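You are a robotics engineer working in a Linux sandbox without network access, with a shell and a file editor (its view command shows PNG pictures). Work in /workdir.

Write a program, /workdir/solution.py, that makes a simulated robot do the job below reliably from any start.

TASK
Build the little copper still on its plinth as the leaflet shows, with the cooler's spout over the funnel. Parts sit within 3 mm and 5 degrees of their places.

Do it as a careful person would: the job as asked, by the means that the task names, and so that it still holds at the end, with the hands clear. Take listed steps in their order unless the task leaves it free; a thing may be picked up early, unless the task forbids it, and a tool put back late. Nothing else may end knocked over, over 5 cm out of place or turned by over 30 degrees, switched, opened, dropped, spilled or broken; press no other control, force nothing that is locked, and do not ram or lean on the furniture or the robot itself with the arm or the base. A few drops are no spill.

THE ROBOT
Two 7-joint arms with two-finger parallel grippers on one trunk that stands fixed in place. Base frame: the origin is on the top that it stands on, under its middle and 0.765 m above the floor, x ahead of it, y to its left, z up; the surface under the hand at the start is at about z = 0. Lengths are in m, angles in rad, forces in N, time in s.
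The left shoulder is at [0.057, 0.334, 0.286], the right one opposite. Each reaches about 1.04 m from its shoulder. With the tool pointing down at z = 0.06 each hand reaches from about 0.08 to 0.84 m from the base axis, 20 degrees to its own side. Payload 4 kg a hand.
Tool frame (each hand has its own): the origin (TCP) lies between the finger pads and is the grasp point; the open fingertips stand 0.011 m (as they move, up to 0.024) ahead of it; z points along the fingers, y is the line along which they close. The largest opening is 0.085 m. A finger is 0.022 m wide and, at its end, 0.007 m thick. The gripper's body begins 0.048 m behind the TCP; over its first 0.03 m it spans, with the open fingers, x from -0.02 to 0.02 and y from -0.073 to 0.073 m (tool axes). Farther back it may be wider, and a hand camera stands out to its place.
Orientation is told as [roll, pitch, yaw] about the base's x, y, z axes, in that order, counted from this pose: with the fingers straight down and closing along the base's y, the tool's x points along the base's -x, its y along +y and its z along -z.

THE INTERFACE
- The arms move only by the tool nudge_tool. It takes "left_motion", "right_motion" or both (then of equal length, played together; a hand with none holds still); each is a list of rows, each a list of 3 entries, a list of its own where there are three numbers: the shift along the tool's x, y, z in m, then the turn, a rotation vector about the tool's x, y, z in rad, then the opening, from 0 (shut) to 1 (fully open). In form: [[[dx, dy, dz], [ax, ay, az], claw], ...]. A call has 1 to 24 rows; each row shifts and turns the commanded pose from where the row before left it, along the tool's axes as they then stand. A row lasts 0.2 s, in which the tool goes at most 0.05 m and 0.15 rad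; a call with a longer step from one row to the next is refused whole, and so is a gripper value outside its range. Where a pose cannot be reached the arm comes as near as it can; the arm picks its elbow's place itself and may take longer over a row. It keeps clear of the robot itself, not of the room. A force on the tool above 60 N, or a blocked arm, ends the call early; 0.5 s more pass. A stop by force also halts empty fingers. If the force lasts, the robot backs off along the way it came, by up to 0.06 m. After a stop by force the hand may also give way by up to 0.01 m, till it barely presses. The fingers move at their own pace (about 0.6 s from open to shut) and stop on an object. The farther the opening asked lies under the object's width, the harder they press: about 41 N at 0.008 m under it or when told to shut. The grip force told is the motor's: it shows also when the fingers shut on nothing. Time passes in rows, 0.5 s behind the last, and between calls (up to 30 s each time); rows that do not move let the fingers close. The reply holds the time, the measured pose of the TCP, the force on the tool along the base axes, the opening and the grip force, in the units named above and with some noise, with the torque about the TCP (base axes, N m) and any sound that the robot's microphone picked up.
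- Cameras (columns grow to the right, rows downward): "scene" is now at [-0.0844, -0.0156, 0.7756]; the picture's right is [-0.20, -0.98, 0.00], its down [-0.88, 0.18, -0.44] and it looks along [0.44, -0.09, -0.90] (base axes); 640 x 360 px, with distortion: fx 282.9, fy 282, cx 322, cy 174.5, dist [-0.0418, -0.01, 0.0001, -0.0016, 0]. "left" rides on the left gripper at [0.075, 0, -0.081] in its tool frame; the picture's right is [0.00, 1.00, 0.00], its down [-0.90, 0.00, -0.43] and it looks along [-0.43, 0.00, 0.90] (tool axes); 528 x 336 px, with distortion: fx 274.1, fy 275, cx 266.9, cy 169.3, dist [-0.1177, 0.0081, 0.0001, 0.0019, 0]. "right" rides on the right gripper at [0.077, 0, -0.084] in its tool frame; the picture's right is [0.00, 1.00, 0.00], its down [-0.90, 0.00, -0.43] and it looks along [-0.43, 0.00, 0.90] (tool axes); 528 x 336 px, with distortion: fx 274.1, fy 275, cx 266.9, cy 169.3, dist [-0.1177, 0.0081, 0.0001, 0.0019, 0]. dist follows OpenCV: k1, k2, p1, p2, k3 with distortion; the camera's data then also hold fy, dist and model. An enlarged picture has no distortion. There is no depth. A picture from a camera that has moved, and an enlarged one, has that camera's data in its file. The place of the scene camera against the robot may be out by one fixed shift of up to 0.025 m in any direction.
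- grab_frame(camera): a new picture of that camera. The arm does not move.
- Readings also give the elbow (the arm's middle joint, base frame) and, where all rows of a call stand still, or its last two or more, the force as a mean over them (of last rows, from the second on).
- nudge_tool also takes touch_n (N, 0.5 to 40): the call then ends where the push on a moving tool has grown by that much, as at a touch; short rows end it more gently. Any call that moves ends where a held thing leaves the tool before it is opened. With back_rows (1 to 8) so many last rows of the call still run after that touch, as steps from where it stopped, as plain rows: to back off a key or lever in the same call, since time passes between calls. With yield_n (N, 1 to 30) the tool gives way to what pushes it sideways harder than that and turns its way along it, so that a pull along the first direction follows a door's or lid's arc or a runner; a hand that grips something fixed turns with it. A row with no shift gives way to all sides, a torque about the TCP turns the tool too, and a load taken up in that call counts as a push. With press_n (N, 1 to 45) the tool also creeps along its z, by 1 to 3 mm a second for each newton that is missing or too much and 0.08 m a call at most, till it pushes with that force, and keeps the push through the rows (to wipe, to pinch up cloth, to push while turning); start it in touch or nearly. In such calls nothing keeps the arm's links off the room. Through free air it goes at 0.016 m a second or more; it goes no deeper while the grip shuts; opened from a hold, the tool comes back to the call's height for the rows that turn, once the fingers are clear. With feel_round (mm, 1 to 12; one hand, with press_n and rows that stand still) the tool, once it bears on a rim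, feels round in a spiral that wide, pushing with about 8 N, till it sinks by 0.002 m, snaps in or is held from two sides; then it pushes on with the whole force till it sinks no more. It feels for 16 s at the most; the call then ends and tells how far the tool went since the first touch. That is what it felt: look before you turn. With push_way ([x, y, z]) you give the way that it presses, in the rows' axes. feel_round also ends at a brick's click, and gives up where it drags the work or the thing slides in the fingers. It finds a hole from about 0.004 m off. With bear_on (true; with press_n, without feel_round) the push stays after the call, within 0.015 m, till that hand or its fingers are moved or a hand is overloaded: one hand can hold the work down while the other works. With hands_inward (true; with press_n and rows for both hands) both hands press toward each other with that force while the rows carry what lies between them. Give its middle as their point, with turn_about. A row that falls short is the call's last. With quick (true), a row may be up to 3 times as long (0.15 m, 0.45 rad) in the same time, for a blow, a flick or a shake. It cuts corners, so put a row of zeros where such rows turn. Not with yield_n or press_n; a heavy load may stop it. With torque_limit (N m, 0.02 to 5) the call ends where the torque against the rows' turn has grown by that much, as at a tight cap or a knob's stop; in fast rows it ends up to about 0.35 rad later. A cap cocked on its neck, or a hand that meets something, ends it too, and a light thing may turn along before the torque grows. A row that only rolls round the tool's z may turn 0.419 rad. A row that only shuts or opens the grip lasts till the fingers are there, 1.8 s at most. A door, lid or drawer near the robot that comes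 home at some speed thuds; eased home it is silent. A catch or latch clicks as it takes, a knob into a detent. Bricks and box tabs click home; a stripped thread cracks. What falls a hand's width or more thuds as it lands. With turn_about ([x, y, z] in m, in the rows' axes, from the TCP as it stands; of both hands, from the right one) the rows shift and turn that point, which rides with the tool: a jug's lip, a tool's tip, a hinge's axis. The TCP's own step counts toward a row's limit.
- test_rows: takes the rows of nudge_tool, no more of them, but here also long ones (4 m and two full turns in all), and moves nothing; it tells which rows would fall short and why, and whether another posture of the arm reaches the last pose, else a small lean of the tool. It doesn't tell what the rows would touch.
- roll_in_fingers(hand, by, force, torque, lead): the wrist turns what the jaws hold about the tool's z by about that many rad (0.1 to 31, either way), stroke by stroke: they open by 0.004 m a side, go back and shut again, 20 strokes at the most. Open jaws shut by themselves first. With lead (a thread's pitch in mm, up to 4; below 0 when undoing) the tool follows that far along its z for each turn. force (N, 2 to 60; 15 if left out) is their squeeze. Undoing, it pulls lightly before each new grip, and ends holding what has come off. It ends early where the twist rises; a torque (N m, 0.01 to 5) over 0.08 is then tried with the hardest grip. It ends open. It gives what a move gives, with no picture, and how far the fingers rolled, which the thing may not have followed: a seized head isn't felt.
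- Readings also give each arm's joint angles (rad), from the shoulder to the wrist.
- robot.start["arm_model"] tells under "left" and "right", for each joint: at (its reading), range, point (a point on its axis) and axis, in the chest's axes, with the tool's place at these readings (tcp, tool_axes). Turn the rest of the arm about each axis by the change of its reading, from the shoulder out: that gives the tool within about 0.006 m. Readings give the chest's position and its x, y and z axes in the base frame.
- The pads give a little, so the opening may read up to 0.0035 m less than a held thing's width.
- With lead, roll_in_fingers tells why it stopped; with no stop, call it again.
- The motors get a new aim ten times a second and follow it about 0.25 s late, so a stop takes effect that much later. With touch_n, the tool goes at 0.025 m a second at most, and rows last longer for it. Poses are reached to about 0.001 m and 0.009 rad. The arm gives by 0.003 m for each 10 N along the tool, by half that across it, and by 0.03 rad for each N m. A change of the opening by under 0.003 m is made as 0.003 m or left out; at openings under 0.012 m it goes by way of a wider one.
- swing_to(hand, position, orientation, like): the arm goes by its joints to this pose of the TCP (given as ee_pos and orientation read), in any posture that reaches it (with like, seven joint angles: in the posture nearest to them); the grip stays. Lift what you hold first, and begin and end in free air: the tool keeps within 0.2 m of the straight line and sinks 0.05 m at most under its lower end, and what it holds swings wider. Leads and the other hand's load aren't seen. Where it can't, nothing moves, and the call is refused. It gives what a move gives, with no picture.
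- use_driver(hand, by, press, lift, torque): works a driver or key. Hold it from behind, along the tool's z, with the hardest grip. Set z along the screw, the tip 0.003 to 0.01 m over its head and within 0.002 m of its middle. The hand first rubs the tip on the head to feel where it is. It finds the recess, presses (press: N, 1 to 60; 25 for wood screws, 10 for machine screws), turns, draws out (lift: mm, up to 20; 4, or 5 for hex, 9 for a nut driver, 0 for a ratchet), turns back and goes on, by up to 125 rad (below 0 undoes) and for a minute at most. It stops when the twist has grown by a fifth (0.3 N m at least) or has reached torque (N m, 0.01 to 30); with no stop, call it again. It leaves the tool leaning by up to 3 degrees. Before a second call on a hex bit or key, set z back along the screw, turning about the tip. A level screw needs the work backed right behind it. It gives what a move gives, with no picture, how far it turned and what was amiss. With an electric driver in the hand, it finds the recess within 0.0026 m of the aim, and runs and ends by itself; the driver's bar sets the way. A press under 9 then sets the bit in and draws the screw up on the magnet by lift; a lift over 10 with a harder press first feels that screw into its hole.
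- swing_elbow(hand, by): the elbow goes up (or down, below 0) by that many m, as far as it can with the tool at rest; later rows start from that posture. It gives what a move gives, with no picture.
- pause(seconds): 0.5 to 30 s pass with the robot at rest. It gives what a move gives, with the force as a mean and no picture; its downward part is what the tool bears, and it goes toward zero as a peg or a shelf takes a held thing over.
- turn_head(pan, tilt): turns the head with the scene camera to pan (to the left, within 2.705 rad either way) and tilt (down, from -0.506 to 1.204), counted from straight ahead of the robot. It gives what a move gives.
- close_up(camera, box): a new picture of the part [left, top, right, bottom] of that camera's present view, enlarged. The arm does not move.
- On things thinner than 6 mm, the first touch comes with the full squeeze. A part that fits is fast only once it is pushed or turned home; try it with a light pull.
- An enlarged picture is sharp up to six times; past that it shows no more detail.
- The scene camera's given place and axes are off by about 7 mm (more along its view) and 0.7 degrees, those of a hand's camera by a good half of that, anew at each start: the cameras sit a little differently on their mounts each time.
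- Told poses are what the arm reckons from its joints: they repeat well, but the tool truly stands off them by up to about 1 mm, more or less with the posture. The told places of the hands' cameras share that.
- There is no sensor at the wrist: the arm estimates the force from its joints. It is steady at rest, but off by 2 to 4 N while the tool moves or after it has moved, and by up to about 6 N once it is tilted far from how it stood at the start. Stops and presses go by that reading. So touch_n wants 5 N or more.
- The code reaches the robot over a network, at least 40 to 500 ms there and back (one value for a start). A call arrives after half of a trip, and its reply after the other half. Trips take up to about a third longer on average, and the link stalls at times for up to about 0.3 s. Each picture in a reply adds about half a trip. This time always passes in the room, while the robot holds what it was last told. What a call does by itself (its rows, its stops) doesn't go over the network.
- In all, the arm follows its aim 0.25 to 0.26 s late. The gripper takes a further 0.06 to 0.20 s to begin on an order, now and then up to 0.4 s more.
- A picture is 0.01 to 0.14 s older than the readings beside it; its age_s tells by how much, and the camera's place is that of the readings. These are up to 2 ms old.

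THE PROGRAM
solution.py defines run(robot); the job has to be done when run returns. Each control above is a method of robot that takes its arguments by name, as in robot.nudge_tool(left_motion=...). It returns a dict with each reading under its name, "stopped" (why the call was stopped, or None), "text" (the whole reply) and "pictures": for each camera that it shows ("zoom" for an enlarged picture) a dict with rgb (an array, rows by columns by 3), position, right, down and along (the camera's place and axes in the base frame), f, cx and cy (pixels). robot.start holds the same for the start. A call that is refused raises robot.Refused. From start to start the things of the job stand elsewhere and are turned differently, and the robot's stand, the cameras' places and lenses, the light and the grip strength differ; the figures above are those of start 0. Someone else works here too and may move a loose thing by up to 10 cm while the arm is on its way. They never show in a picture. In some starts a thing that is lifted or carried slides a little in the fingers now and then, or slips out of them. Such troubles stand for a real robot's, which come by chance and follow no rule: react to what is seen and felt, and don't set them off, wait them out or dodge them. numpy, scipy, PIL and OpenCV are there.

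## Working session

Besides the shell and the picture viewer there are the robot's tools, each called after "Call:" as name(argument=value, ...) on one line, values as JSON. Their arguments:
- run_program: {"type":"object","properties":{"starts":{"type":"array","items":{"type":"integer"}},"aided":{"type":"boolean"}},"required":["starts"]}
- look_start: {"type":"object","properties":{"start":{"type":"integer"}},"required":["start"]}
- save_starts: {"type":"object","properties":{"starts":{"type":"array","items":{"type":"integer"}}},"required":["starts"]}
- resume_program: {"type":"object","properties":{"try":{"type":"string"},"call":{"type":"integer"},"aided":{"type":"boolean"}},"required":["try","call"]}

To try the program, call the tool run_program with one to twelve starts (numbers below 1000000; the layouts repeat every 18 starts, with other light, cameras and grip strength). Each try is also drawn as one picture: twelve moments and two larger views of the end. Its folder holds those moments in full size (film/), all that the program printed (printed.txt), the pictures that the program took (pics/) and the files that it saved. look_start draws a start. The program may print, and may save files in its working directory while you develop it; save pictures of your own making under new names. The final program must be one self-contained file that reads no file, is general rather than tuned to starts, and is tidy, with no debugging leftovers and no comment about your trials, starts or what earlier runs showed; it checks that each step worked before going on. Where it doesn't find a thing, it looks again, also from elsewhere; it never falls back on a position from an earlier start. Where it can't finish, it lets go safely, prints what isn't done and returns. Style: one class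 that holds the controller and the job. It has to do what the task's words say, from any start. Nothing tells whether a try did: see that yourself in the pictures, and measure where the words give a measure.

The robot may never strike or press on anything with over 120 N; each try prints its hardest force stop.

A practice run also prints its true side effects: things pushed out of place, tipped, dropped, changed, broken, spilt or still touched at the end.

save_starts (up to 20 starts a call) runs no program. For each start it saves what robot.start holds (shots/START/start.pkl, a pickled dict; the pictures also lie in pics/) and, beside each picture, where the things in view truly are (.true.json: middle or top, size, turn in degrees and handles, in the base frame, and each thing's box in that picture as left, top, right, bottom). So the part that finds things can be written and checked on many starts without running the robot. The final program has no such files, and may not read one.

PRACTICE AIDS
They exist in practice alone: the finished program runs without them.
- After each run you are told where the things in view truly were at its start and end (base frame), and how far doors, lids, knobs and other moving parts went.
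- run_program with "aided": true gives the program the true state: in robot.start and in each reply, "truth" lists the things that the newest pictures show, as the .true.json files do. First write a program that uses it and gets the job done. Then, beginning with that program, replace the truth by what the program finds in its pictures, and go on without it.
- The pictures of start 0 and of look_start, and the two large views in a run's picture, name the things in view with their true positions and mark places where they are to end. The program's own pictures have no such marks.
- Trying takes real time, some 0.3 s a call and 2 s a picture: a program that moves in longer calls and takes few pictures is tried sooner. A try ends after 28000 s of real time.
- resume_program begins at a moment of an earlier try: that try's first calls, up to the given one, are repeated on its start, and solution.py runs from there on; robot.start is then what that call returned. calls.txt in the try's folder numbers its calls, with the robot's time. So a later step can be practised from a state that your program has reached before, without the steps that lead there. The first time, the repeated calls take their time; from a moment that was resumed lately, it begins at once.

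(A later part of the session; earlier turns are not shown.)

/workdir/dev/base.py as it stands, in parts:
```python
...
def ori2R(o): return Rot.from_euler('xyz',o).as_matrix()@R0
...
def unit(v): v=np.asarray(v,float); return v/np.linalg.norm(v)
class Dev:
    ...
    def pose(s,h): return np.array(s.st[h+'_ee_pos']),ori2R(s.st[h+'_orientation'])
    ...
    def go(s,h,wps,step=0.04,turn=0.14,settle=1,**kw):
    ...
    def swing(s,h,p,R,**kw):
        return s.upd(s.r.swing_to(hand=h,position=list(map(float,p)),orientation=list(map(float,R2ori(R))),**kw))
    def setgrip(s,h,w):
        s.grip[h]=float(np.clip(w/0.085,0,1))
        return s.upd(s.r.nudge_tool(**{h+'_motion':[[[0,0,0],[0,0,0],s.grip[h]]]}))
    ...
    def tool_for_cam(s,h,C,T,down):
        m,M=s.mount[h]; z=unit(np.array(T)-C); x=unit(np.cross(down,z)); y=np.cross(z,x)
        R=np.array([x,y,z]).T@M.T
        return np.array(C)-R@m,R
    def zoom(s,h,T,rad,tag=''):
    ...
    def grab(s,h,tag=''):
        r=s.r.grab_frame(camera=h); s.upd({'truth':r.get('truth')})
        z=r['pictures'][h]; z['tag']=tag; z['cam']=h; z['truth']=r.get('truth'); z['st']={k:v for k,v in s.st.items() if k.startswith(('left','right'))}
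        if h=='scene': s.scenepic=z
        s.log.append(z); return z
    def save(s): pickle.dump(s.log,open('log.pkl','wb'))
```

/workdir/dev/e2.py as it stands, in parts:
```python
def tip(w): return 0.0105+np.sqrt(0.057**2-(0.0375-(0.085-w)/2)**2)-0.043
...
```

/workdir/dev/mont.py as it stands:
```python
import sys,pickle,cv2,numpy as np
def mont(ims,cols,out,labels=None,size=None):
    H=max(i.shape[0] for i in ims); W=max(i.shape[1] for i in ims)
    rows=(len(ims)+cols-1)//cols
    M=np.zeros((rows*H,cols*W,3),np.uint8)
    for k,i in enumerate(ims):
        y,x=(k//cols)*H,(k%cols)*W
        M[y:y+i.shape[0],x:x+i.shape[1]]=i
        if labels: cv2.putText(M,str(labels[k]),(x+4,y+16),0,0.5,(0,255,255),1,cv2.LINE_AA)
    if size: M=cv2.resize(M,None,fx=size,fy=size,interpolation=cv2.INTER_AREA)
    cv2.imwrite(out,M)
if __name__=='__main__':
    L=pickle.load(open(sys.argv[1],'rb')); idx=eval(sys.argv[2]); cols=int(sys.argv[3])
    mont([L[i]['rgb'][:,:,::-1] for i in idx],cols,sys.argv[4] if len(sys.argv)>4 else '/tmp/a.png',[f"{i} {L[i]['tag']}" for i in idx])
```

Call:
run_program(starts=[10], aided=true)

```text
start 10: the program ran to its end; ended at 467 s after 260 calls; force stops 0; side effects: none; picture: runs/005_start10/film.png
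truly, at the start (base frame, m): copper still plinth middle [0.278, 0.018, 0.015], turned -96.0 degrees; spirit lamp middle [0.237, 0.208, 0.019], turned 7.0 degrees; wick holder middle [0.201, 0.281, 0.023], turned -91.0 degrees; still stove middle [0.208, 0.359, 0.035], turned -91.0 degrees; still boiler middle [0.448, 0.33, 0.046], turned 37.0 degrees; still seal ring middle [0.297, 0.357, 0.013], turned -91.0 degrees; still column middle [0.318, 0.211, 0.031], turned -4.0 degrees; lavender basket middle [0.395, 0.215, 0.034], turned -91.0 degrees; still head middle [0.273, -0.191, 0.038], turned -111.0 degrees; lavender water flask middle [0.163, -0.299, 0.033], turned 121.0 degrees; tiny enamel funnel middle [0.344, -0.215, 0.023], turned -9.0 degrees; cooler pedestal middle [0.188, -0.376, 0.048], turned -71.0 degrees; little cooler tub middle [0.314, -0.353, 0.042], turned -76.0 degrees; cooling coil middle [0.271, -0.272, 0.045], turned -91.0 degrees; swan neck pipe middle [0.414, -0.279, 0.051], turned -91.0 degrees; still thermometer middle [0.245, 0.261, 0.02], turned -147.0 degrees
truly, at the end (base frame, m): copper still plinth middle [0.278, 0.018, 0.015], turned -96.0 degrees; spirit lamp middle [0.237, 0.208, 0.019], turned 7.0 degrees; wick holder middle [0.201, 0.281, 0.023], turned -91.0 degrees; still stove middle [0.208, 0.359, 0.035], turned -91.0 degrees; still boiler middle [0.447, 0.33, 0.046], turned 37.0 degrees; still seal ring middle [0.297, 0.356, 0.013], turned -92.0 degrees; still column middle [0.318, 0.21, 0.031], turned -4.0 degrees; lavender basket middle [0.395, 0.215, 0.034], turned -92.0 degrees; still head middle [0.273, -0.191, 0.038], turned -111.0 degrees; lavender water flask middle [0.163, -0.299, 0.033], turned 121.0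 degrees; tiny enamel funnel middle [0.344, -0.215, 0.023], turned -8.0 degrees; cooler pedestal middle [0.188, -0.376, 0.048], turned -71.0 degrees; little cooler tub middle [0.315, -0.352, 0.042], turned -76.0 degrees; cooling coil middle [0.271, -0.272, 0.045], turned -91.0 degrees; swan neck pipe middle [0.414, -0.279, 0.051], turned -91.0 degrees; still thermometer middle [0.245, 0.261, 0.02], turned -147.0 degrees
261  0.0479]
still thermometer 110 0.0100877208051532 0.0164 0.1 [ 0.0032 -0.0005  0.0476]
short left [0.2464 0.2616 0.0995] [0.245  0.261  0.0779]
short left [0.2478 0.261  0.0961] [0.245  0.261  0.0484]
still seal ring 140 0.0197 0.0555 27.8 [ 0.0007  0.0005 -0.0005]
short left [0.209  0.3595 0.1554] [0.208  0.359  0.0972]
short left [0.2102 0.3592 0.1542] [0.208  0.359  0.0672]
still stove 140 0.02 0.0487 0.1 [0.0022 0.0002 0.087 ]
short left [0.2087 0.3601 0.1553] [0.208  0.359  0.0972]
short left [0.2096 0.3602 0.1542] [0.208  0.359  0.0677]
still column 140 0.02 0.0539 27.1 [-0.0003 -0.0002  0.0001]
lavender basket 130 0.0199 0.0115 32.8 [-0.0003  0.0014 -0.0007]
still boiler 100 0.0197 0.0459 32.6 [0.0004 0.0002 0.0004]
time: 248.9
left_ee_pos: [0.3202, 0.0304, 0.2735]
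left_orientation: [-0.007, -1.12, -1.562]
left_ft_force: [2.7, 0.7, -1.5]
left_torque: [-0.24, 0.28, -0.48]
left_width: 0.0595
left_grip_force: 0.0
left_joint angles: [-0.667, 0.476, -0.97, 2.367, -1.342, 0.721, -0.607]
left_elbow: [0.2031, 0.453, 0.6619]
right_ee_pos: [0.3496, -0.2998, 0.2505]
right_orientation: [0.0, 0.002, -0.002]
right_ft_force: [0.2, 0.2, -0.2]
right_torque: [-0.01, 0.11, 0.19]
right_width: 0.0853
right_grip_force: 0.1
right_joint angles: [1.986, -0.614, 1.309, 2.051, 0.611, 1.325, 2.238]
right_elbow: [0.1648, -0.5429, 0.6332]
chest position: [0.0001, -0.0001, 0.2858]
chest axes: [[1.0, 0.0, 0.0], [0.0, 1.0, 0.0], [0.0, 0.0, 1.0]]
head pan, tilt: [-0.305, 1.201]
still head 10 0.01981687365696739 0.0192 32.5 [-0.0003 -0.0004 -0.0001]
short right [ 0.1631 -0.299   0.1943] [ 0.163  -0.299   0.1044]
short right [ 0.1632 -0.2989  0.1943] [ 0.163  -0.299   0.0744]
lavender water flask 190 0.007884865734644829 0.0071 0.1 [0.0002 0.     0.1199]
short right [ 0.1645 -0.2994  0.1939] [ 0.163  -0.299   0.1044]
short right [ 0.1647 -0.2993  0.194 ] [ 0.163  -0.299   0.0749]
tiny enamel funnel 130 -0.04167641406273158 0.0316 27.4 [-0.0001  0.      0.0001]
short right [ 0.1891 -0.3775  0.1673] [ 0.188  -0.376   0.1305]
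short right [ 0.1901 -0.3767  0.1656] [ 0.188  -0.376   0.1005]
cooler pedestal 130 0.02 0.0425 0.0 [ 0.0021 -0.0007  0.0651]
short right [ 0.1895 -0.3767  0.1694] [ 0.188  -0.376   0.1305]
short right [ 0.1903 -0.377   0.168 ] [ 0.188 -0.376  0.101]
little cooler tub 170 -0.08691492425103578 0.058 32.9 [ 0.0004 -0.0007 -0.0003]
cooling coil 170 0.02 0.0192 33.3 [0.0002 0.0002 0.0005]
swan neck pipe 90 -0.028278838348230202 0.0121 33.0 [ 0.0006  0.     -0.0002]
```

```bash
cd /workdir; head -c 4500 runs/005_start10/printed.txt; python3 -c "
import pickle
L=pickle.load(open('runs/005_start10/log.pkl','rb'))
print([(i,l['tag']) for i,l in enumerate(L)])"
```

```text
{'stopped': None, 'text': 'left hand would fall short: row 1, 2 (row 1: joint 4 at its end (1 is at the shoulder); short by 0.027 m and 0.0 rad; no clear posture reaches the last pose from here; it does with the tool turned by [0.209, 0.157, 0.0] rad about the base axes)', 'left hand would fall short': 'row 1, 2 (row 1: joint 4 at its end (1 is at the shoulder); short by 0.027 m and 0.0 rad; no clear posture reaches the last pose from here; it does with the tool turned by [0.209, 0.157, 0.0] rad about the base axes)', 'truth': [{'name': 'copper still plinth', 'centre': [0.278, 0.018, 0.015], 'size': [0.26, 0.14, 0.029], 'yaw': -96.0, 'tilt': 0, 'foot_top_z': [0.0, 0.029]}, {'name': 'spirit lamp', 'centre': [0.237, 0.208, 0.019], 'size': [0.04, 0.04, 0.022], 'yaw': 7.0, 'tilt': 0, 'foot_top_z': [0.008, 0.03]}, {'name': 'wick holder', 'centre': [0.201, 0.281, 0.023], 'size': [0.024, 0.024, 0.029], 'yaw': -91.0, 'tilt': 0, 'foot_top_z': [0.008, 0.037]}, {'name': 'still stove', 'centre': [0.208, 0.359, 0.035], 'size': [0.058, 0.058, 0.053], 'yaw': -91.0, 'tilt': 0, 'foot_top_z': [0.008, 0.061]}, {'name': 'still boiler',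 'centre': [0.448, 0.33, 0.046], 'size': [0.09, 0.09, 0.075], 'yaw': 37.0, 'tilt': 0, 'foot_top_z': [0.008, 0.083]}, {'name': 'still seal ring', 'centre': [0.297, 0.357, 0.013], 'size': [0.056, 0.056, 0.009], 'yaw': -91.0, 'tilt': 0, 'foot_top_z': [0.008, 0.017]}, {'name': 'still column', 'centre': [0.318, 0.211, 0.031], 'size': [0.054, 0.054, 0.046], 'yaw': -4.0, 'tilt': 0, 'foot_top_z': [0.008, 0.054]}, {'name': 'lavender basket', 'centre': [0.395, 0.215, 0.034], 'size': [0.045, 0.045, 0.051], 'yaw': -91.0, 'tilt': 0, 'foot_top_z': [0.008, 0.059]}, {'name': 'still head', 'centre': [0.273, -0.191, 0.038], 'size': [0.058, 0.058, 0.059], 'yaw': -111.0, 'tilt': 0, 'foot_top_z': [0.008, 0.067]}, {'name': 'lavender water flask', 'centre': [0.163, -0.299, 0.033], 'size': [0.036, 0.036, 0.05], 'yaw': 121.0, 'tilt': 0, 'foot_top_z': [0.008, 0.058]}, {'name': 'tiny enamel funnel', 'centre': [0.344, -0.215, 0.023], 'size': [0.032, 0.032, 0.029], 'yaw': -9.0, 'tilt': 0, 'foot_top_z': [0.008, 0.037]}, {'name': 'cooler pedestal', 'centre': [0.188, -0.376, 0.048], 'size': [0.052, 0.052, 0.08], 'yaw': -71.0, 'tilt': 0, 'foot_top_z': [0.008, 0.088]}, {'name': 'little cooler tub', 'centre': [0.314, -0.353, 0.042], 'size': [0.058, 0.09, 0.067], 'yaw': -76.0, 'tilt': 0, 'foot_top_z': [0.008, 0.075]}, {'name': 'cooling coil', 'centre': [0.271, -0.272, 0.045], 'size': [0.05, 0.05, 0.074], 'yaw': -91.0, 'tilt': 0, 'foot_top_z': [0.008, 0.082]}, {'name': 'swan neck pipe', 'centre': [0.414, -0.279, 0.051], 'size': [0.157, 0.017, 0.086], 'yaw': -91.0, 'tilt': 0, 'foot_top_z': [0.008, 0.094]}, {'name': 'still thermometer', 'centre': [0.245, 0.261, 0.02], 'size': [0.026, 0.026, 0.023], 'yaw': -147.0, 'tilt': 0, 'foot_top_z': [0.008, 0.031]}], 'pictures': {}}
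{'stopped': None, 'text': 'every row is in reach', 'every row is in reach': '', 'truth': [{'name': 'copper still plinth', 'centre': [0.278, 0.018, 0.015], 'size': [0.26, 0.14, 0.029], 'yaw': -96.0, 'tilt': 0, 'foot_top_z': [0.0, 0.029]}, {'name': 'spirit lamp', 'centre': [0.237, 0.208, 0.019], 'size': [0.04, 0.04, 0.022], 'yaw': 7.0, 'tilt': 0, 'foot_top_z': [0.008, 0.03]}, {'name': 'wick holder', 'centre': [0.201, 0.281, 0.023], 'size': [0.024, 0.024, 0.029], 'yaw': -91.0, 'tilt': 0, 'foot_top_z': [0.008, 0.037]}, {'name': 'still stove', 'centre': [0.208, 0.359, 0.035], 'size': [0.058, 0.058, 0.053], 'yaw': -91.0, 'tilt': 0, 'foot_top_z': [0.008, 0.061]}, {'name': 'still boiler', 'centre': [0.448, 0.33, 0.046], 'size': [0.09, 0.09, 0.075], 'yaw': 37.0, 'tilt': 0, 'foot_top_z': [0.008, 0.083]}, {'name': 'still seal ring', 'centre': [0.297, 0.357, 0.013], 'size': [0.056, 0.056, 0.009], 'yaw': -91.0, 'tilt': 0, 'foot_top_z': [0.008, 0.017]}, {'name': 'still column', 'centre': [0.318, 0.211, 0.031], 'size': [0.054, 0.054, 0.046], 'yaw': -4.0, 'tilt': 0, 'foot_top_z': [0.008, 0.054]}, {'name': 'lavender basket', 'centre': [0.395, 0.215, 0.034], 'size': [0.045, 0.045, 0.051], 'yaw': -91.0, 'tilt': 0, 'foot_top_z': [0.008, 0.059]}, {'name': 'still head', 'centre': [0.273, -0.191, 0.038], 'size': [0.058, 0.058, 0.059], 'yaw': -111.0, 'tilt': 0, 'foot_top_z': [0.008, 0.067]}, {'name': 'lavender water flask', 'centre': [0.163, -0.299, 0.033], 'size': [0.036, 0.036, 0.05], 'yaw': 121.0, 'tilt': 0, 'foot_top_z': [0.008, 0.058]}, {'name': 'tiny enamel funnel', 'centre': [0.344, -0.215, 0.0[(0, 'spirit lamp held'), (1, 'spirit lamp'), (2, 'spirit lamp'), (3, 'spirit lamp'), (4, 'gripper'), (5, 'gripper'), (6, 'wick holder held'), (7, 'wick holder'), (8, 'wick holder'), (9, 'wick holder'),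 (10, 'still thermometer held'), (11, 'still thermometer'), (12, 'still thermometer'), (13, 'still thermometer'), (14, 'still seal ring held'), (15, 'still seal ring'), (16, 'still seal ring'), (17, 'still seal ring'), (18, 'still stove held'), (19, 'still stove'), (20, 'still stove'), (21, 'still stove'), (22, 'still column held'), (23, 'still column'), (24, 'still column'), (25, 'still column'), (26, 'lavender basket held'), (27, 'lavender basket'), (28, 'lavender basket'), (29, 'lavender basket'), (30, 'still boiler held'), (31, 'still boiler'), (32, 'still boiler'), (33, 'still boiler'), (34, 'still head held'), (35, 'still head'), (36, 'still head'), (37, 'still head'), (38, 'lavender water flask held'), (39, 'lavender water flask'), (40, 'lavender water flask'), (41, 'lavender water flask'), (42, 'tiny enamel funnel held'), (43, 'tiny enamel funnel'), (44, 'tiny enamel funnel'), (45, 'tiny enamel funnel'), (46, 'cooler pedestal held'), (47, 'cooler pedestal'), (48, 'cooler pedestal'), (49, 'cooler pedestal'), (50, 'little cooler tub held'), (51, 'little cooler tub'), (52, 'little cooler tub'), (53, 'little cooler tub'), (54, 'cooling coil held'), (55, 'cooling coil'), (56, 'cooling coil'), (57, 'cooling coil'), (58, 'swan neck pipe held'), (59, 'swan neck pipe'), (60, 'swan neck pipe'), (61, 'swan neck pipe')]
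```

View /workdir/runs/005_start10/film.png

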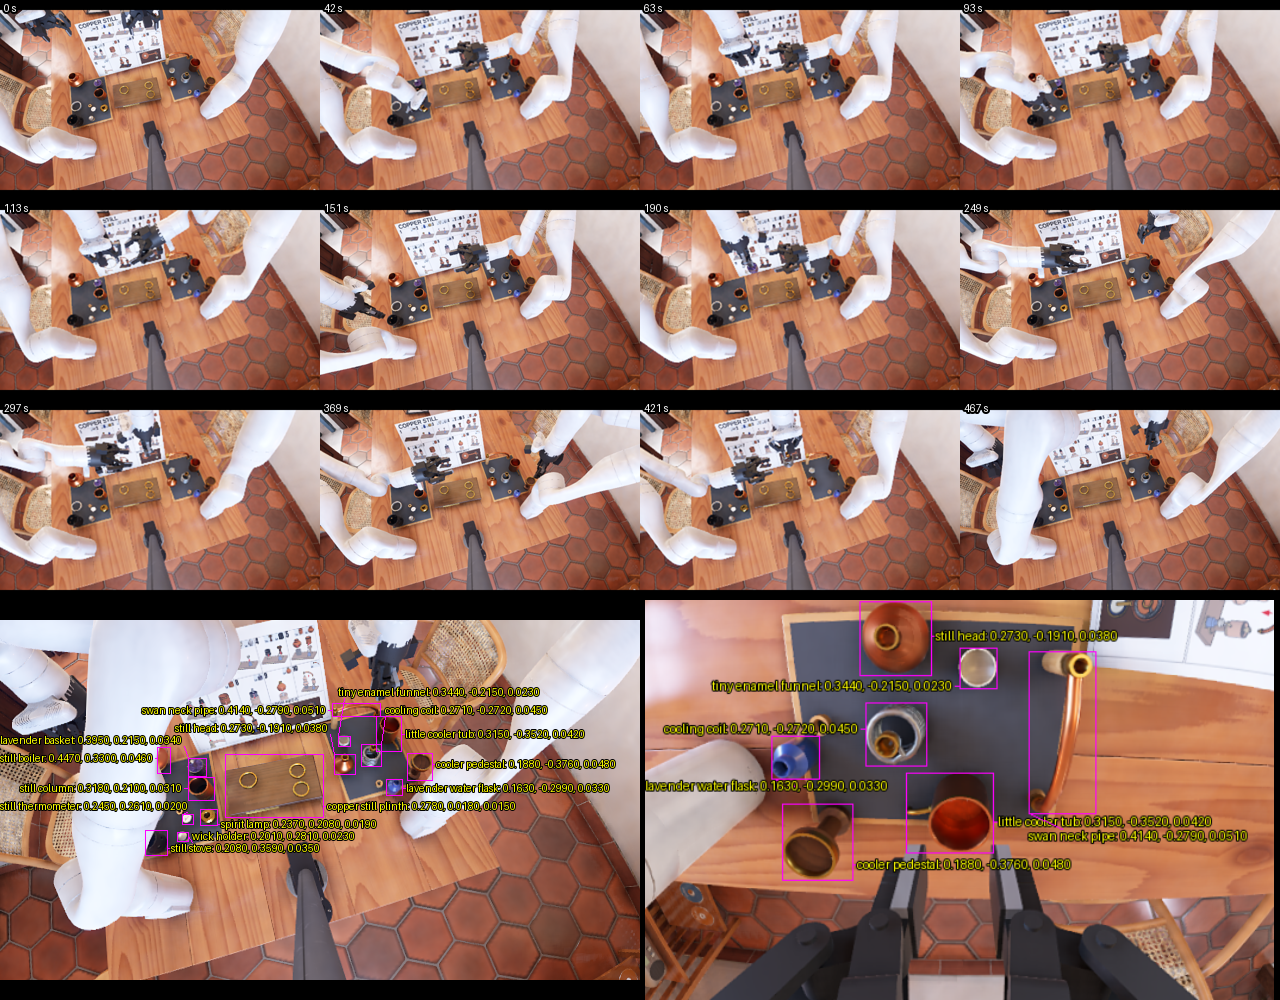

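```bash
cd /workdir; grep -v "^{" runs/005_start10/printed.txt | grep -E "^(spirit|wick)"; cat > /tmp/v.py <<'EOF'
import sys; sys.path.insert(0,'/workdir/dev')
from mont import *
L=pickle.load(open(sys.argv[1],'rb')); idx=eval(sys.argv[2])
mont([np.ascontiguousarray(L[i]['rgb'][::-1,::-1,::-1]) for i in idx],int(sys.argv[3]),sys.argv[4],[f"{i} {L[i]['tag']}" for i in idx])
EOF
python3 /tmp/v.py runs/005_start10/log.pkl '[1,2,3,15,16,17,23,24,25,27,28,29,31,32,33]' 3 /tmp/a.png; python3 /tmp/v.py runs/005_start10/log.pkl '[35,36,37,43,44,45,51,52,53,55,56,57,59,60,61]' 3 /tmp/b.png
```

```text
spirit lamp 50 0.015798067720692012 0.0304 0.1 [ 0.0011 -0.0006  0.0277]
wick holder 130 0.0183858417935402 0.0143 0.0 [ 0.002  -0.0002  0.1068]
```

View /tmp/a.png

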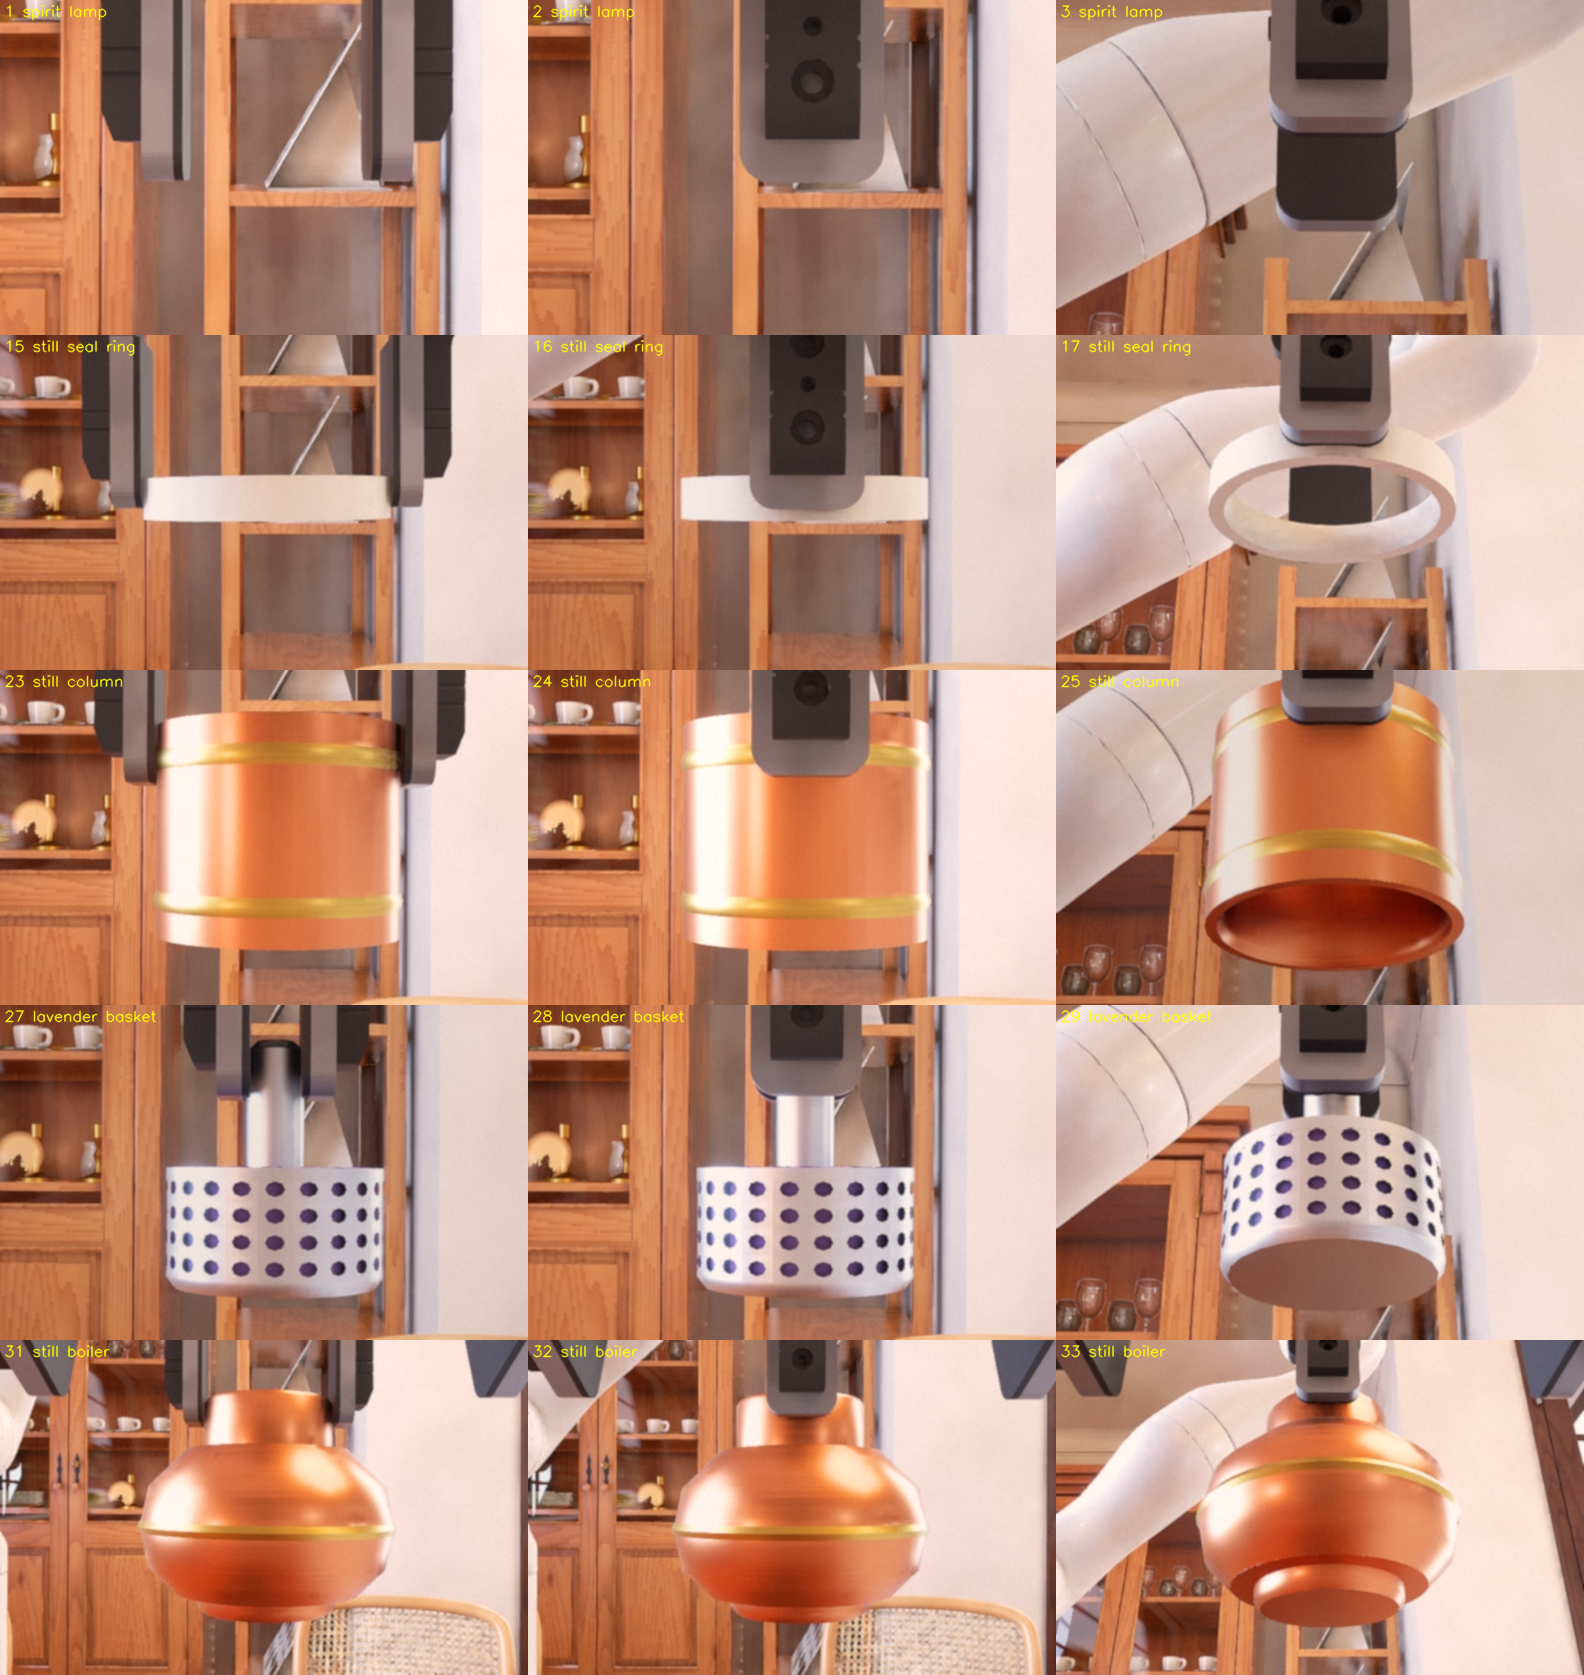

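View /tmp/b.png

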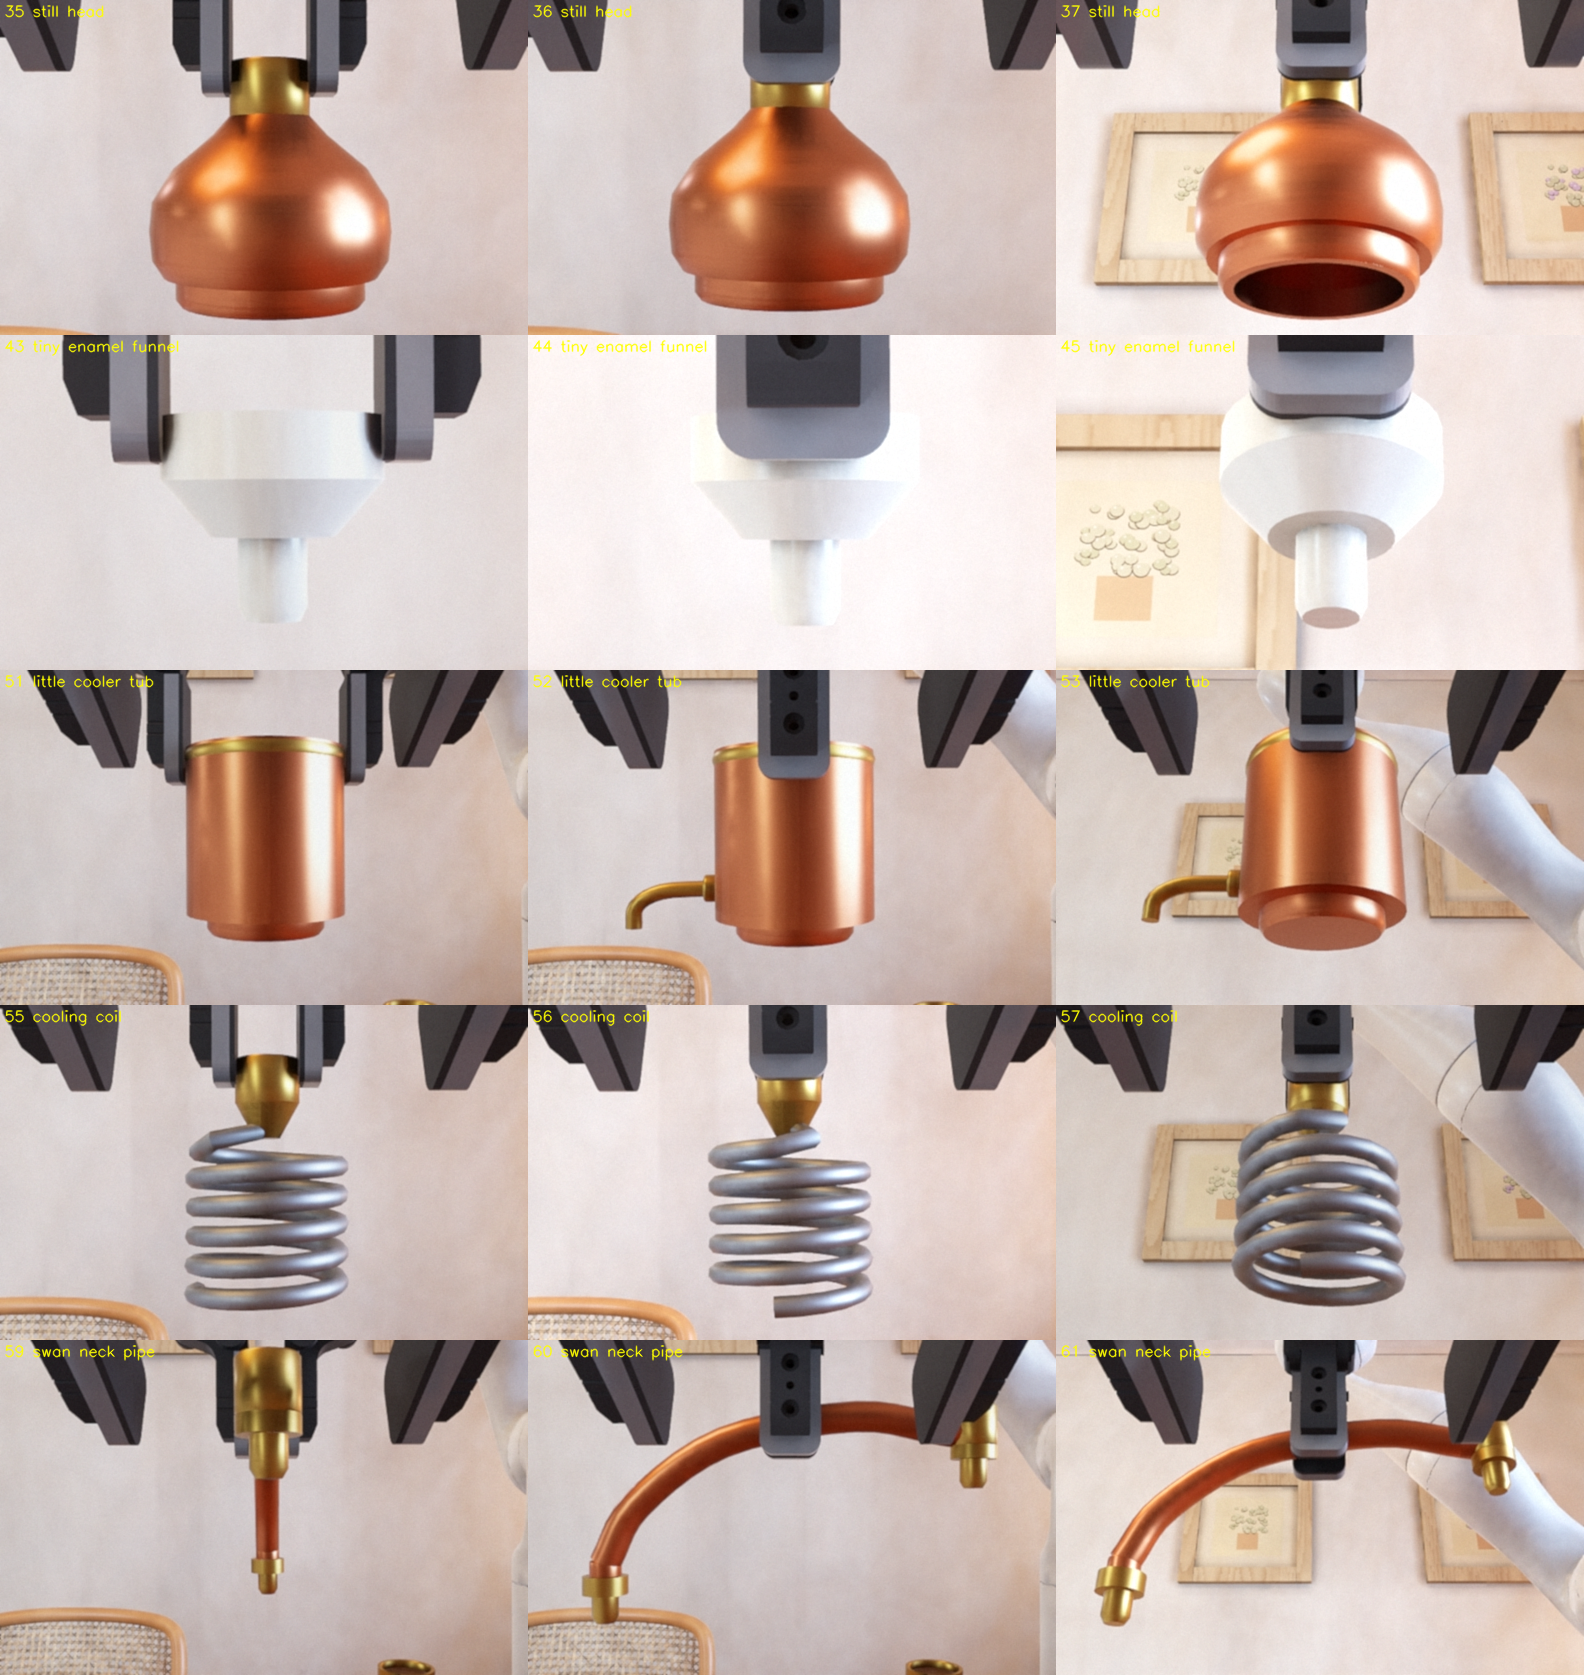

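```bash
cd /workdir
python3 - <<'EOF'
import pickle,numpy as np,sys
sys.path.insert(0,'dev')
from base import *
for f in ('runs/004_start14/log.pkl','runs/005_start10/log.pkl'):
  L=pickle.load(open(f,'rb'))
  for l in L:
    if '005' in f and 'held' not in l['tag']: continue
    h=l['cam']; s=l['st']; sg=1 if h=='left' else -1
    p=np.array(s[h+'_ee_pos']); R=ori2R(s[h+'_orientation']); W=p-R[:,2]*0.3095; S=np.array([0.06,0.33*sg,0.2858]); E=np.array(s[h+'_elbow'])
    u=unit(W-S); up=unit(np.array([0,0,1])-u*u[2]); side=np.cross(up,u)*sg; e=E-S
    print(h,p,'yaw %4.0f'%np.degrees(s[h+'_orientation'][2]),'d %.3f'%np.linalg.norm(W-S),'az %4.0f'%np.degrees(np.arctan2(u[1],u[0])),'swivel %4.0f'%np.degrees(np.arctan2(e@side,e@up)),s[h+'_joint angles'])
EOF
python3 dev/mont.py runs/005_start10/log.pkl '[4,5,14,22,26,30,34,42,50,54,58]' 4 /tmp/a.png; python3 -c "
import cv2; a=cv2.imread('/tmp/a.png'); cv2.imwrite('/tmp/a.png',cv2.resize(a,None,fx=.65,fy=.65,interpolation=cv2.INTER_AREA))"
```

```text
left [0.2307 0.2155 0.1354] yaw    0 d 0.260 az  -34 swivel   14 [-0.424, 0.209, -1.134, 2.454, 0.33, 0.625, 2.166]
left [0.2624 0.2849 0.1343] yaw    0 d 0.261 az  -12 swivel   15 [-0.801, 0.229, -1.15, 2.449, 0.358, 0.628, 2.506]
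left [0.2312 0.3286 0.1362] yaw   -0 d 0.237 az   -0 swivel   19 [-1.34, 0.258, -1.517, 2.525, 0.424, 0.658, 2.628]
left [0.4523 0.3515 0.1357] yaw    0 d 0.423 az    3 swivel   35 [-0.737, 0.667, -1.033, 1.922, 0.707, 0.969, 2.505]
left [0.2974 0.3702 0.1342] yaw    0 d 0.287 az   10 swivel   27 [-1.178, 0.417, -1.271, 2.365, 0.613, 0.738, 2.595]
left [0.3382 0.2001 0.1363] yaw    0 d 0.348 az  -25 swivel   28 [-0.363, 0.492, -1.065, 2.173, 0.6, 0.817, 2.051]
left [0.4192 0.2359 0.134 ] yaw    0 d 0.403 az  -15 swivel   32 [-0.445, 0.614, -1.012, 1.991, 0.663, 0.909, 2.222]
left [0.331  0.2975 0.1355] yaw    0 d 0.315 az   -7 swivel   27 [-0.78, 0.447, -1.157, 2.276, 0.604, 0.768, 2.344]
left [0.2798 0.0791 0.1342] yaw    0 d 0.369 az  -49 swivel   28 [0.131, 0.518, -0.984, 2.103, 0.597, 0.831, 1.662]
left [ 0.2797 -0.0398  0.1351] yaw   -0 d 0.459 az  -59 swivel   32 [0.456, 0.679, -0.895, 1.796, 0.628, 0.983, 1.536]
right [ 0.3381 -0.2579  0.1346] yaw    0 d 0.328 az   15 swivel    5 [0.068, 0.246, -0.215, 2.253, 0.084, 0.649, 2.8]
right [ 0.1635 -0.1744  0.1358] yaw    0 d 0.246 az   57 swivel    2 [0.501, 0.047, -0.492, 2.51, 0.044, 0.59, 2.115]
right [ 0.1683 -0.1895  0.1355] yaw    0 d 0.238 az   52 swivel    2 [0.45, 0.021, -0.459, 2.534, 0.017, 0.588, 2.22]
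right [ 0.1692 -0.1909  0.1355] yaw    0 d 0.238 az   52 swivel    2 [0.445, 0.021, -0.454, 2.536, 0.016, 0.586, 2.229]
right [ 0.3135 -0.353   0.1343] yaw    0 d 0.300 az   -5 swivel   13 [-0.777, 0.265, -0.801, 2.33, 0.314, 0.649, 2.882]
right [ 0.25   -0.2911  0.1353] yaw    0 d 0.250 az   12 swivel    7 [-0.679, 0.112, -0.927, 2.485, 0.162, 0.595, 2.761]
right [ 0.4145 -0.2787  0.1336] yaw    0 d 0.392 az    8 swivel   21 [-0.41, 0.48, -0.744, 2.033, 0.45, 0.798, 2.539]
left [0.2381 0.2074 0.0662] yaw   50 d 0.236 az  -35 swivel   63 [-0.286, 0.988, -1.499, 2.527, 1.255, 1.068, 0.136]
left [0.203  0.2808 0.1549] yaw  130 d 0.235 az  -19 swivel   35 [-1.201, 0.454, -1.916, 2.531, 0.569, 0.866, -0.279]
left [0.2482 0.2605 0.0955] yaw  110 d 0.235 az  -21 swivel   52 [-0.628, 0.761, -1.51, 2.531, 1.061, 0.909, -0.476]
left [0.2977 0.3575 0.0307] yaw  140 d 0.246 az    7 swivel   56 [-0.922, 1.004, -1.272, 2.496, 1.414, 0.953, -0.745]
left [0.2102 0.3592 0.1542] yaw  140 d 0.236 az   11 swivel   34 [-1.731, 0.443, -1.904, 2.529, 0.562, 0.853, 0.103]
left [0.3177 0.2108 0.0622] yaw  140 d 0.296 az  -25 swivel   23 [-0.126, 0.565, -0.744, 2.342, 0.833, 0.51, -0.595]
left [0.3947 0.2164 0.0718] yaw  130 d 0.367 az  -19 swivel   30 [-0.265, 0.677, -0.843, 2.112, 0.796, 0.712, -0.243]
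left [0.4484 0.3302 0.0965] yaw  100 d 0.406 az    0 swivel   43 [-0.709, 0.801, -1.103, 1.981, 0.902, 0.955, 0.532]
right [ 0.2727 -0.1914  0.0833] yaw  -10 d 0.275 az   33 swivel   24 [2.922, -0.489, 2.197, 2.454, 0.831, 0.539, 1.552]
right [ 0.1632 -0.299   0.1943] yaw  170 d 0.243 az   17 swivel    2 [0.309, -0.374, 0.019, 2.531, 0.007, 0.988, -0.468]
right [ 0.3439 -0.215   0.0545] yaw -130 d 0.316 az   22 swivel   -6 [0.576, 0.487, 0.26, 2.309, -0.344, 0.377, 0.846]
right [ 0.1901 -0.3767  0.1656] yaw -130 d 0.236 az  -19 swivel   44 [-1.88, 0.553, -2.059, 2.531, 0.586, 0.99, 0.276]
right [ 0.3299 -0.3498  0.0822] yaw -170 d 0.290 az   -4 swivel   21 [-0.665, 0.483, -0.777, 2.36, 0.705, 0.538, -0.508]
right [ 0.2712 -0.2718  0.0989] yaw -170 d 0.251 az   15 swivel  -22 [-2.131, -0.363, -2.093, 2.485, -0.623, 0.559, 0.731]
right [ 0.4146 -0.279   0.0963] yaw  -90 d 0.377 az    8 swivel   34 [-0.538, 0.679, -0.984, 2.077, 0.796, 0.819, 0.632]
```

View /tmp/a.png

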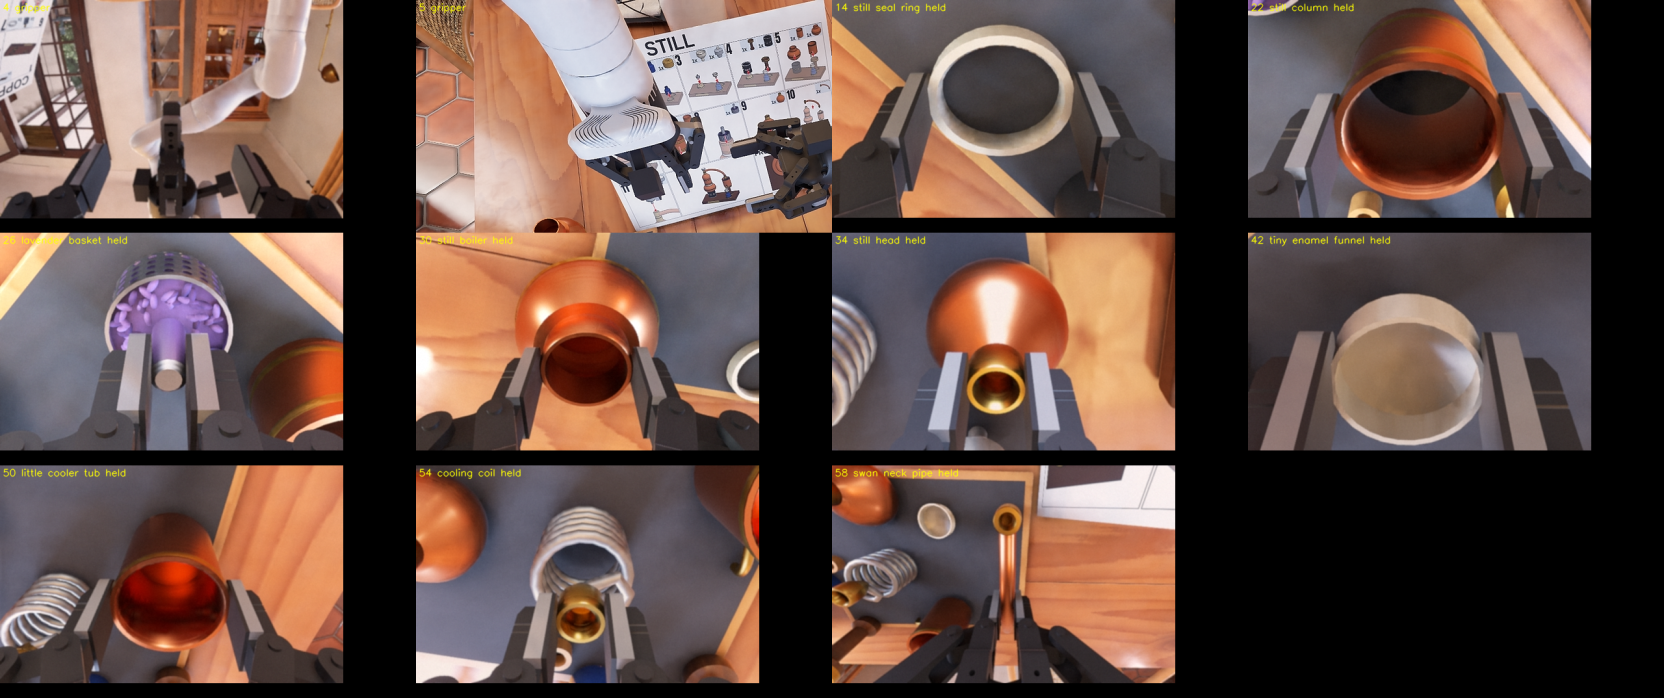

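```bash
cd /workdir; cat > dev/e3.py <<'EOF'
def tip(w): return 0.0105+np.sqrt(0.057**2-(0.0375-(0.085-w)/2)**2)-0.043
def Y(deg,p=0): return ori2R([0,np.radians(p),np.radians(deg)])
def run(robot):
    d=Dev(robot); t0=time.time()
    J={'left':[('spirit lamp',.04,.019,20,-20),('wick holder',.024,.024,20,35),('still thermometer',.026,.025,10,35),('still stove',.058,.05,30,20)],
       'right':[('lavender water flask',.018,.051,15,-20),('cooler pedestal',.052,.079,30,10)]}
    try:
      for h in ('left','right'):
        o='right' if h=='left' else 'left'; sg=1 if h=='left' else -1
        P=np.array([0.32,0.08*sg,0.28])
        d.go(h,[([0.35,0.3*sg,0.25],None)])
        d.go(o,[([0.33,-0.25*sg,0.3],None)])
        C=P+[0,-0.22*sg,-0.04]
        p,R=d.tool_for_cam(o,C,C+[0,sg,0],[0,0,1]); r=d.swing(o,p,R); print(r['time'])
        if h=='left':
            C=np.array([0.3,-0.25,0.33])
            d.go(o,[d.tool_for_cam(o,C,C+[0,sg,0],[0,0,1])],settle=3)
            for y in (0,90):
              d.go(h,[([0.3,0.15,0.22],Y(y))],settle=3)
              d.zoom(o,[0.3,0.15,0.33],0.14,'gripper')
              d.zoom(o,[0.3,0.15,0.25],0.065,'gripper')
            for w in (0.04,0.0):
              d.setgrip(h,w); d.zoom(o,[0.3,0.15,0.25],0.065,'gripper'); d.grab(h,'own')
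            d.setgrip(h,0.085)
        for n,w,zt,th,yaw in J[h]:
            d.grab('scene')
            t=d.truth[n]; c=np.array(t['centre'])
            R=Y(yaw*sg,th)
            G=np.array([c[0],c[1],zt])-R[:,2]*(tip(w)-0.003)
            d.grip[h]=min(1,(w+0.016)/0.085)
            up=np.array([G[0]+0.03,G[1],0.2]); pre=G+[0,0,0.04]
            d.go(h,[([0.36,0.28*sg,0.25],Y(20*sg,th)),(up,R),(pre,R)]); d.zoom(h,c,max(t['size'])*0.62+0.004,n+' pre'); d.go(h,[(G,R)],step=0.01)
            r=d.setgrip(h,w-0.01); print(n,yaw,r[h+'_width'],r[h+'_grip_force'],d.pose(h)[0]-G,r[h+'_joint angles'])
            d.zoom(h,c,max(t['size'])*0.62+0.004,n+' held')
            d.go(h,[(pre,R),(up,R),([0.36,0.28*sg,0.25],Y(20*sg,th)),(P,Y(90*sg,th))],settle=3)
            loc=R.T@(c-G); rad=max(t['size'])*0.6+0.004
            cc=P+Y(90*sg,th)@loc
            C=cc+[0,-0.2*sg,0]
            d.go(o,[d.tool_for_cam(o,C,C+[0,sg,0],[0,0,1])],settle=3)
            d.zoom(o,cc,rad,n)
            d.go(h,[(cc-Y(0,th)@loc,Y(0,th))],settle=3)
            d.zoom(o,cc,rad,n)
            C=cc+[0,-0.18*sg,-0.09]
            d.go(o,[d.tool_for_cam(o,C,cc,[0,0,1])],settle=3)
            d.zoom(o,cc,rad,n)
            d.go(h,[([0.36,0.28*sg,0.25],Y(20*sg,th)),(up,R),(pre,R)]); d.go(h,[(G+[0,0,.0005],R)],step=0.01)
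            d.setgrip(h,w+0.016)
            d.go(h,[(pre,R),(up,R)])
        d.go(h,[([0.33,0.28*sg,0.25],Y(0))])
        if h=='left': d.swing(o,[0.35,-0.3*sg,0.28],Y(0),like=[-0.4,0.4,-0.7,1.7,0.3,1.2,2.6])
      o='left'
      C=np.array([0.27,0.12,0.085]); d.go('right',[([0.33,-0.4,0.25],Y(0))])
      T=np.array([0.28,-0.07,0.025])
      d.go(o,[d.tool_for_cam(o,C+[0,0,.15],T+[0,0,.15],[0,0,1]),d.tool_for_cam(o,C,T,[0,0,1])],settle=3)
      d.zoom(o,T,0.04,'rings'); d.grab(o,'low'); d.zoom(o,[0.3,-0.28,0.04],0.09,'tray')
    finally:
        d.log=[l for l in d.log if l['tag']]
        d.save()
EOF
cat dev/base.py dev/e3.py > solution.py
```

```text
(no output)
```

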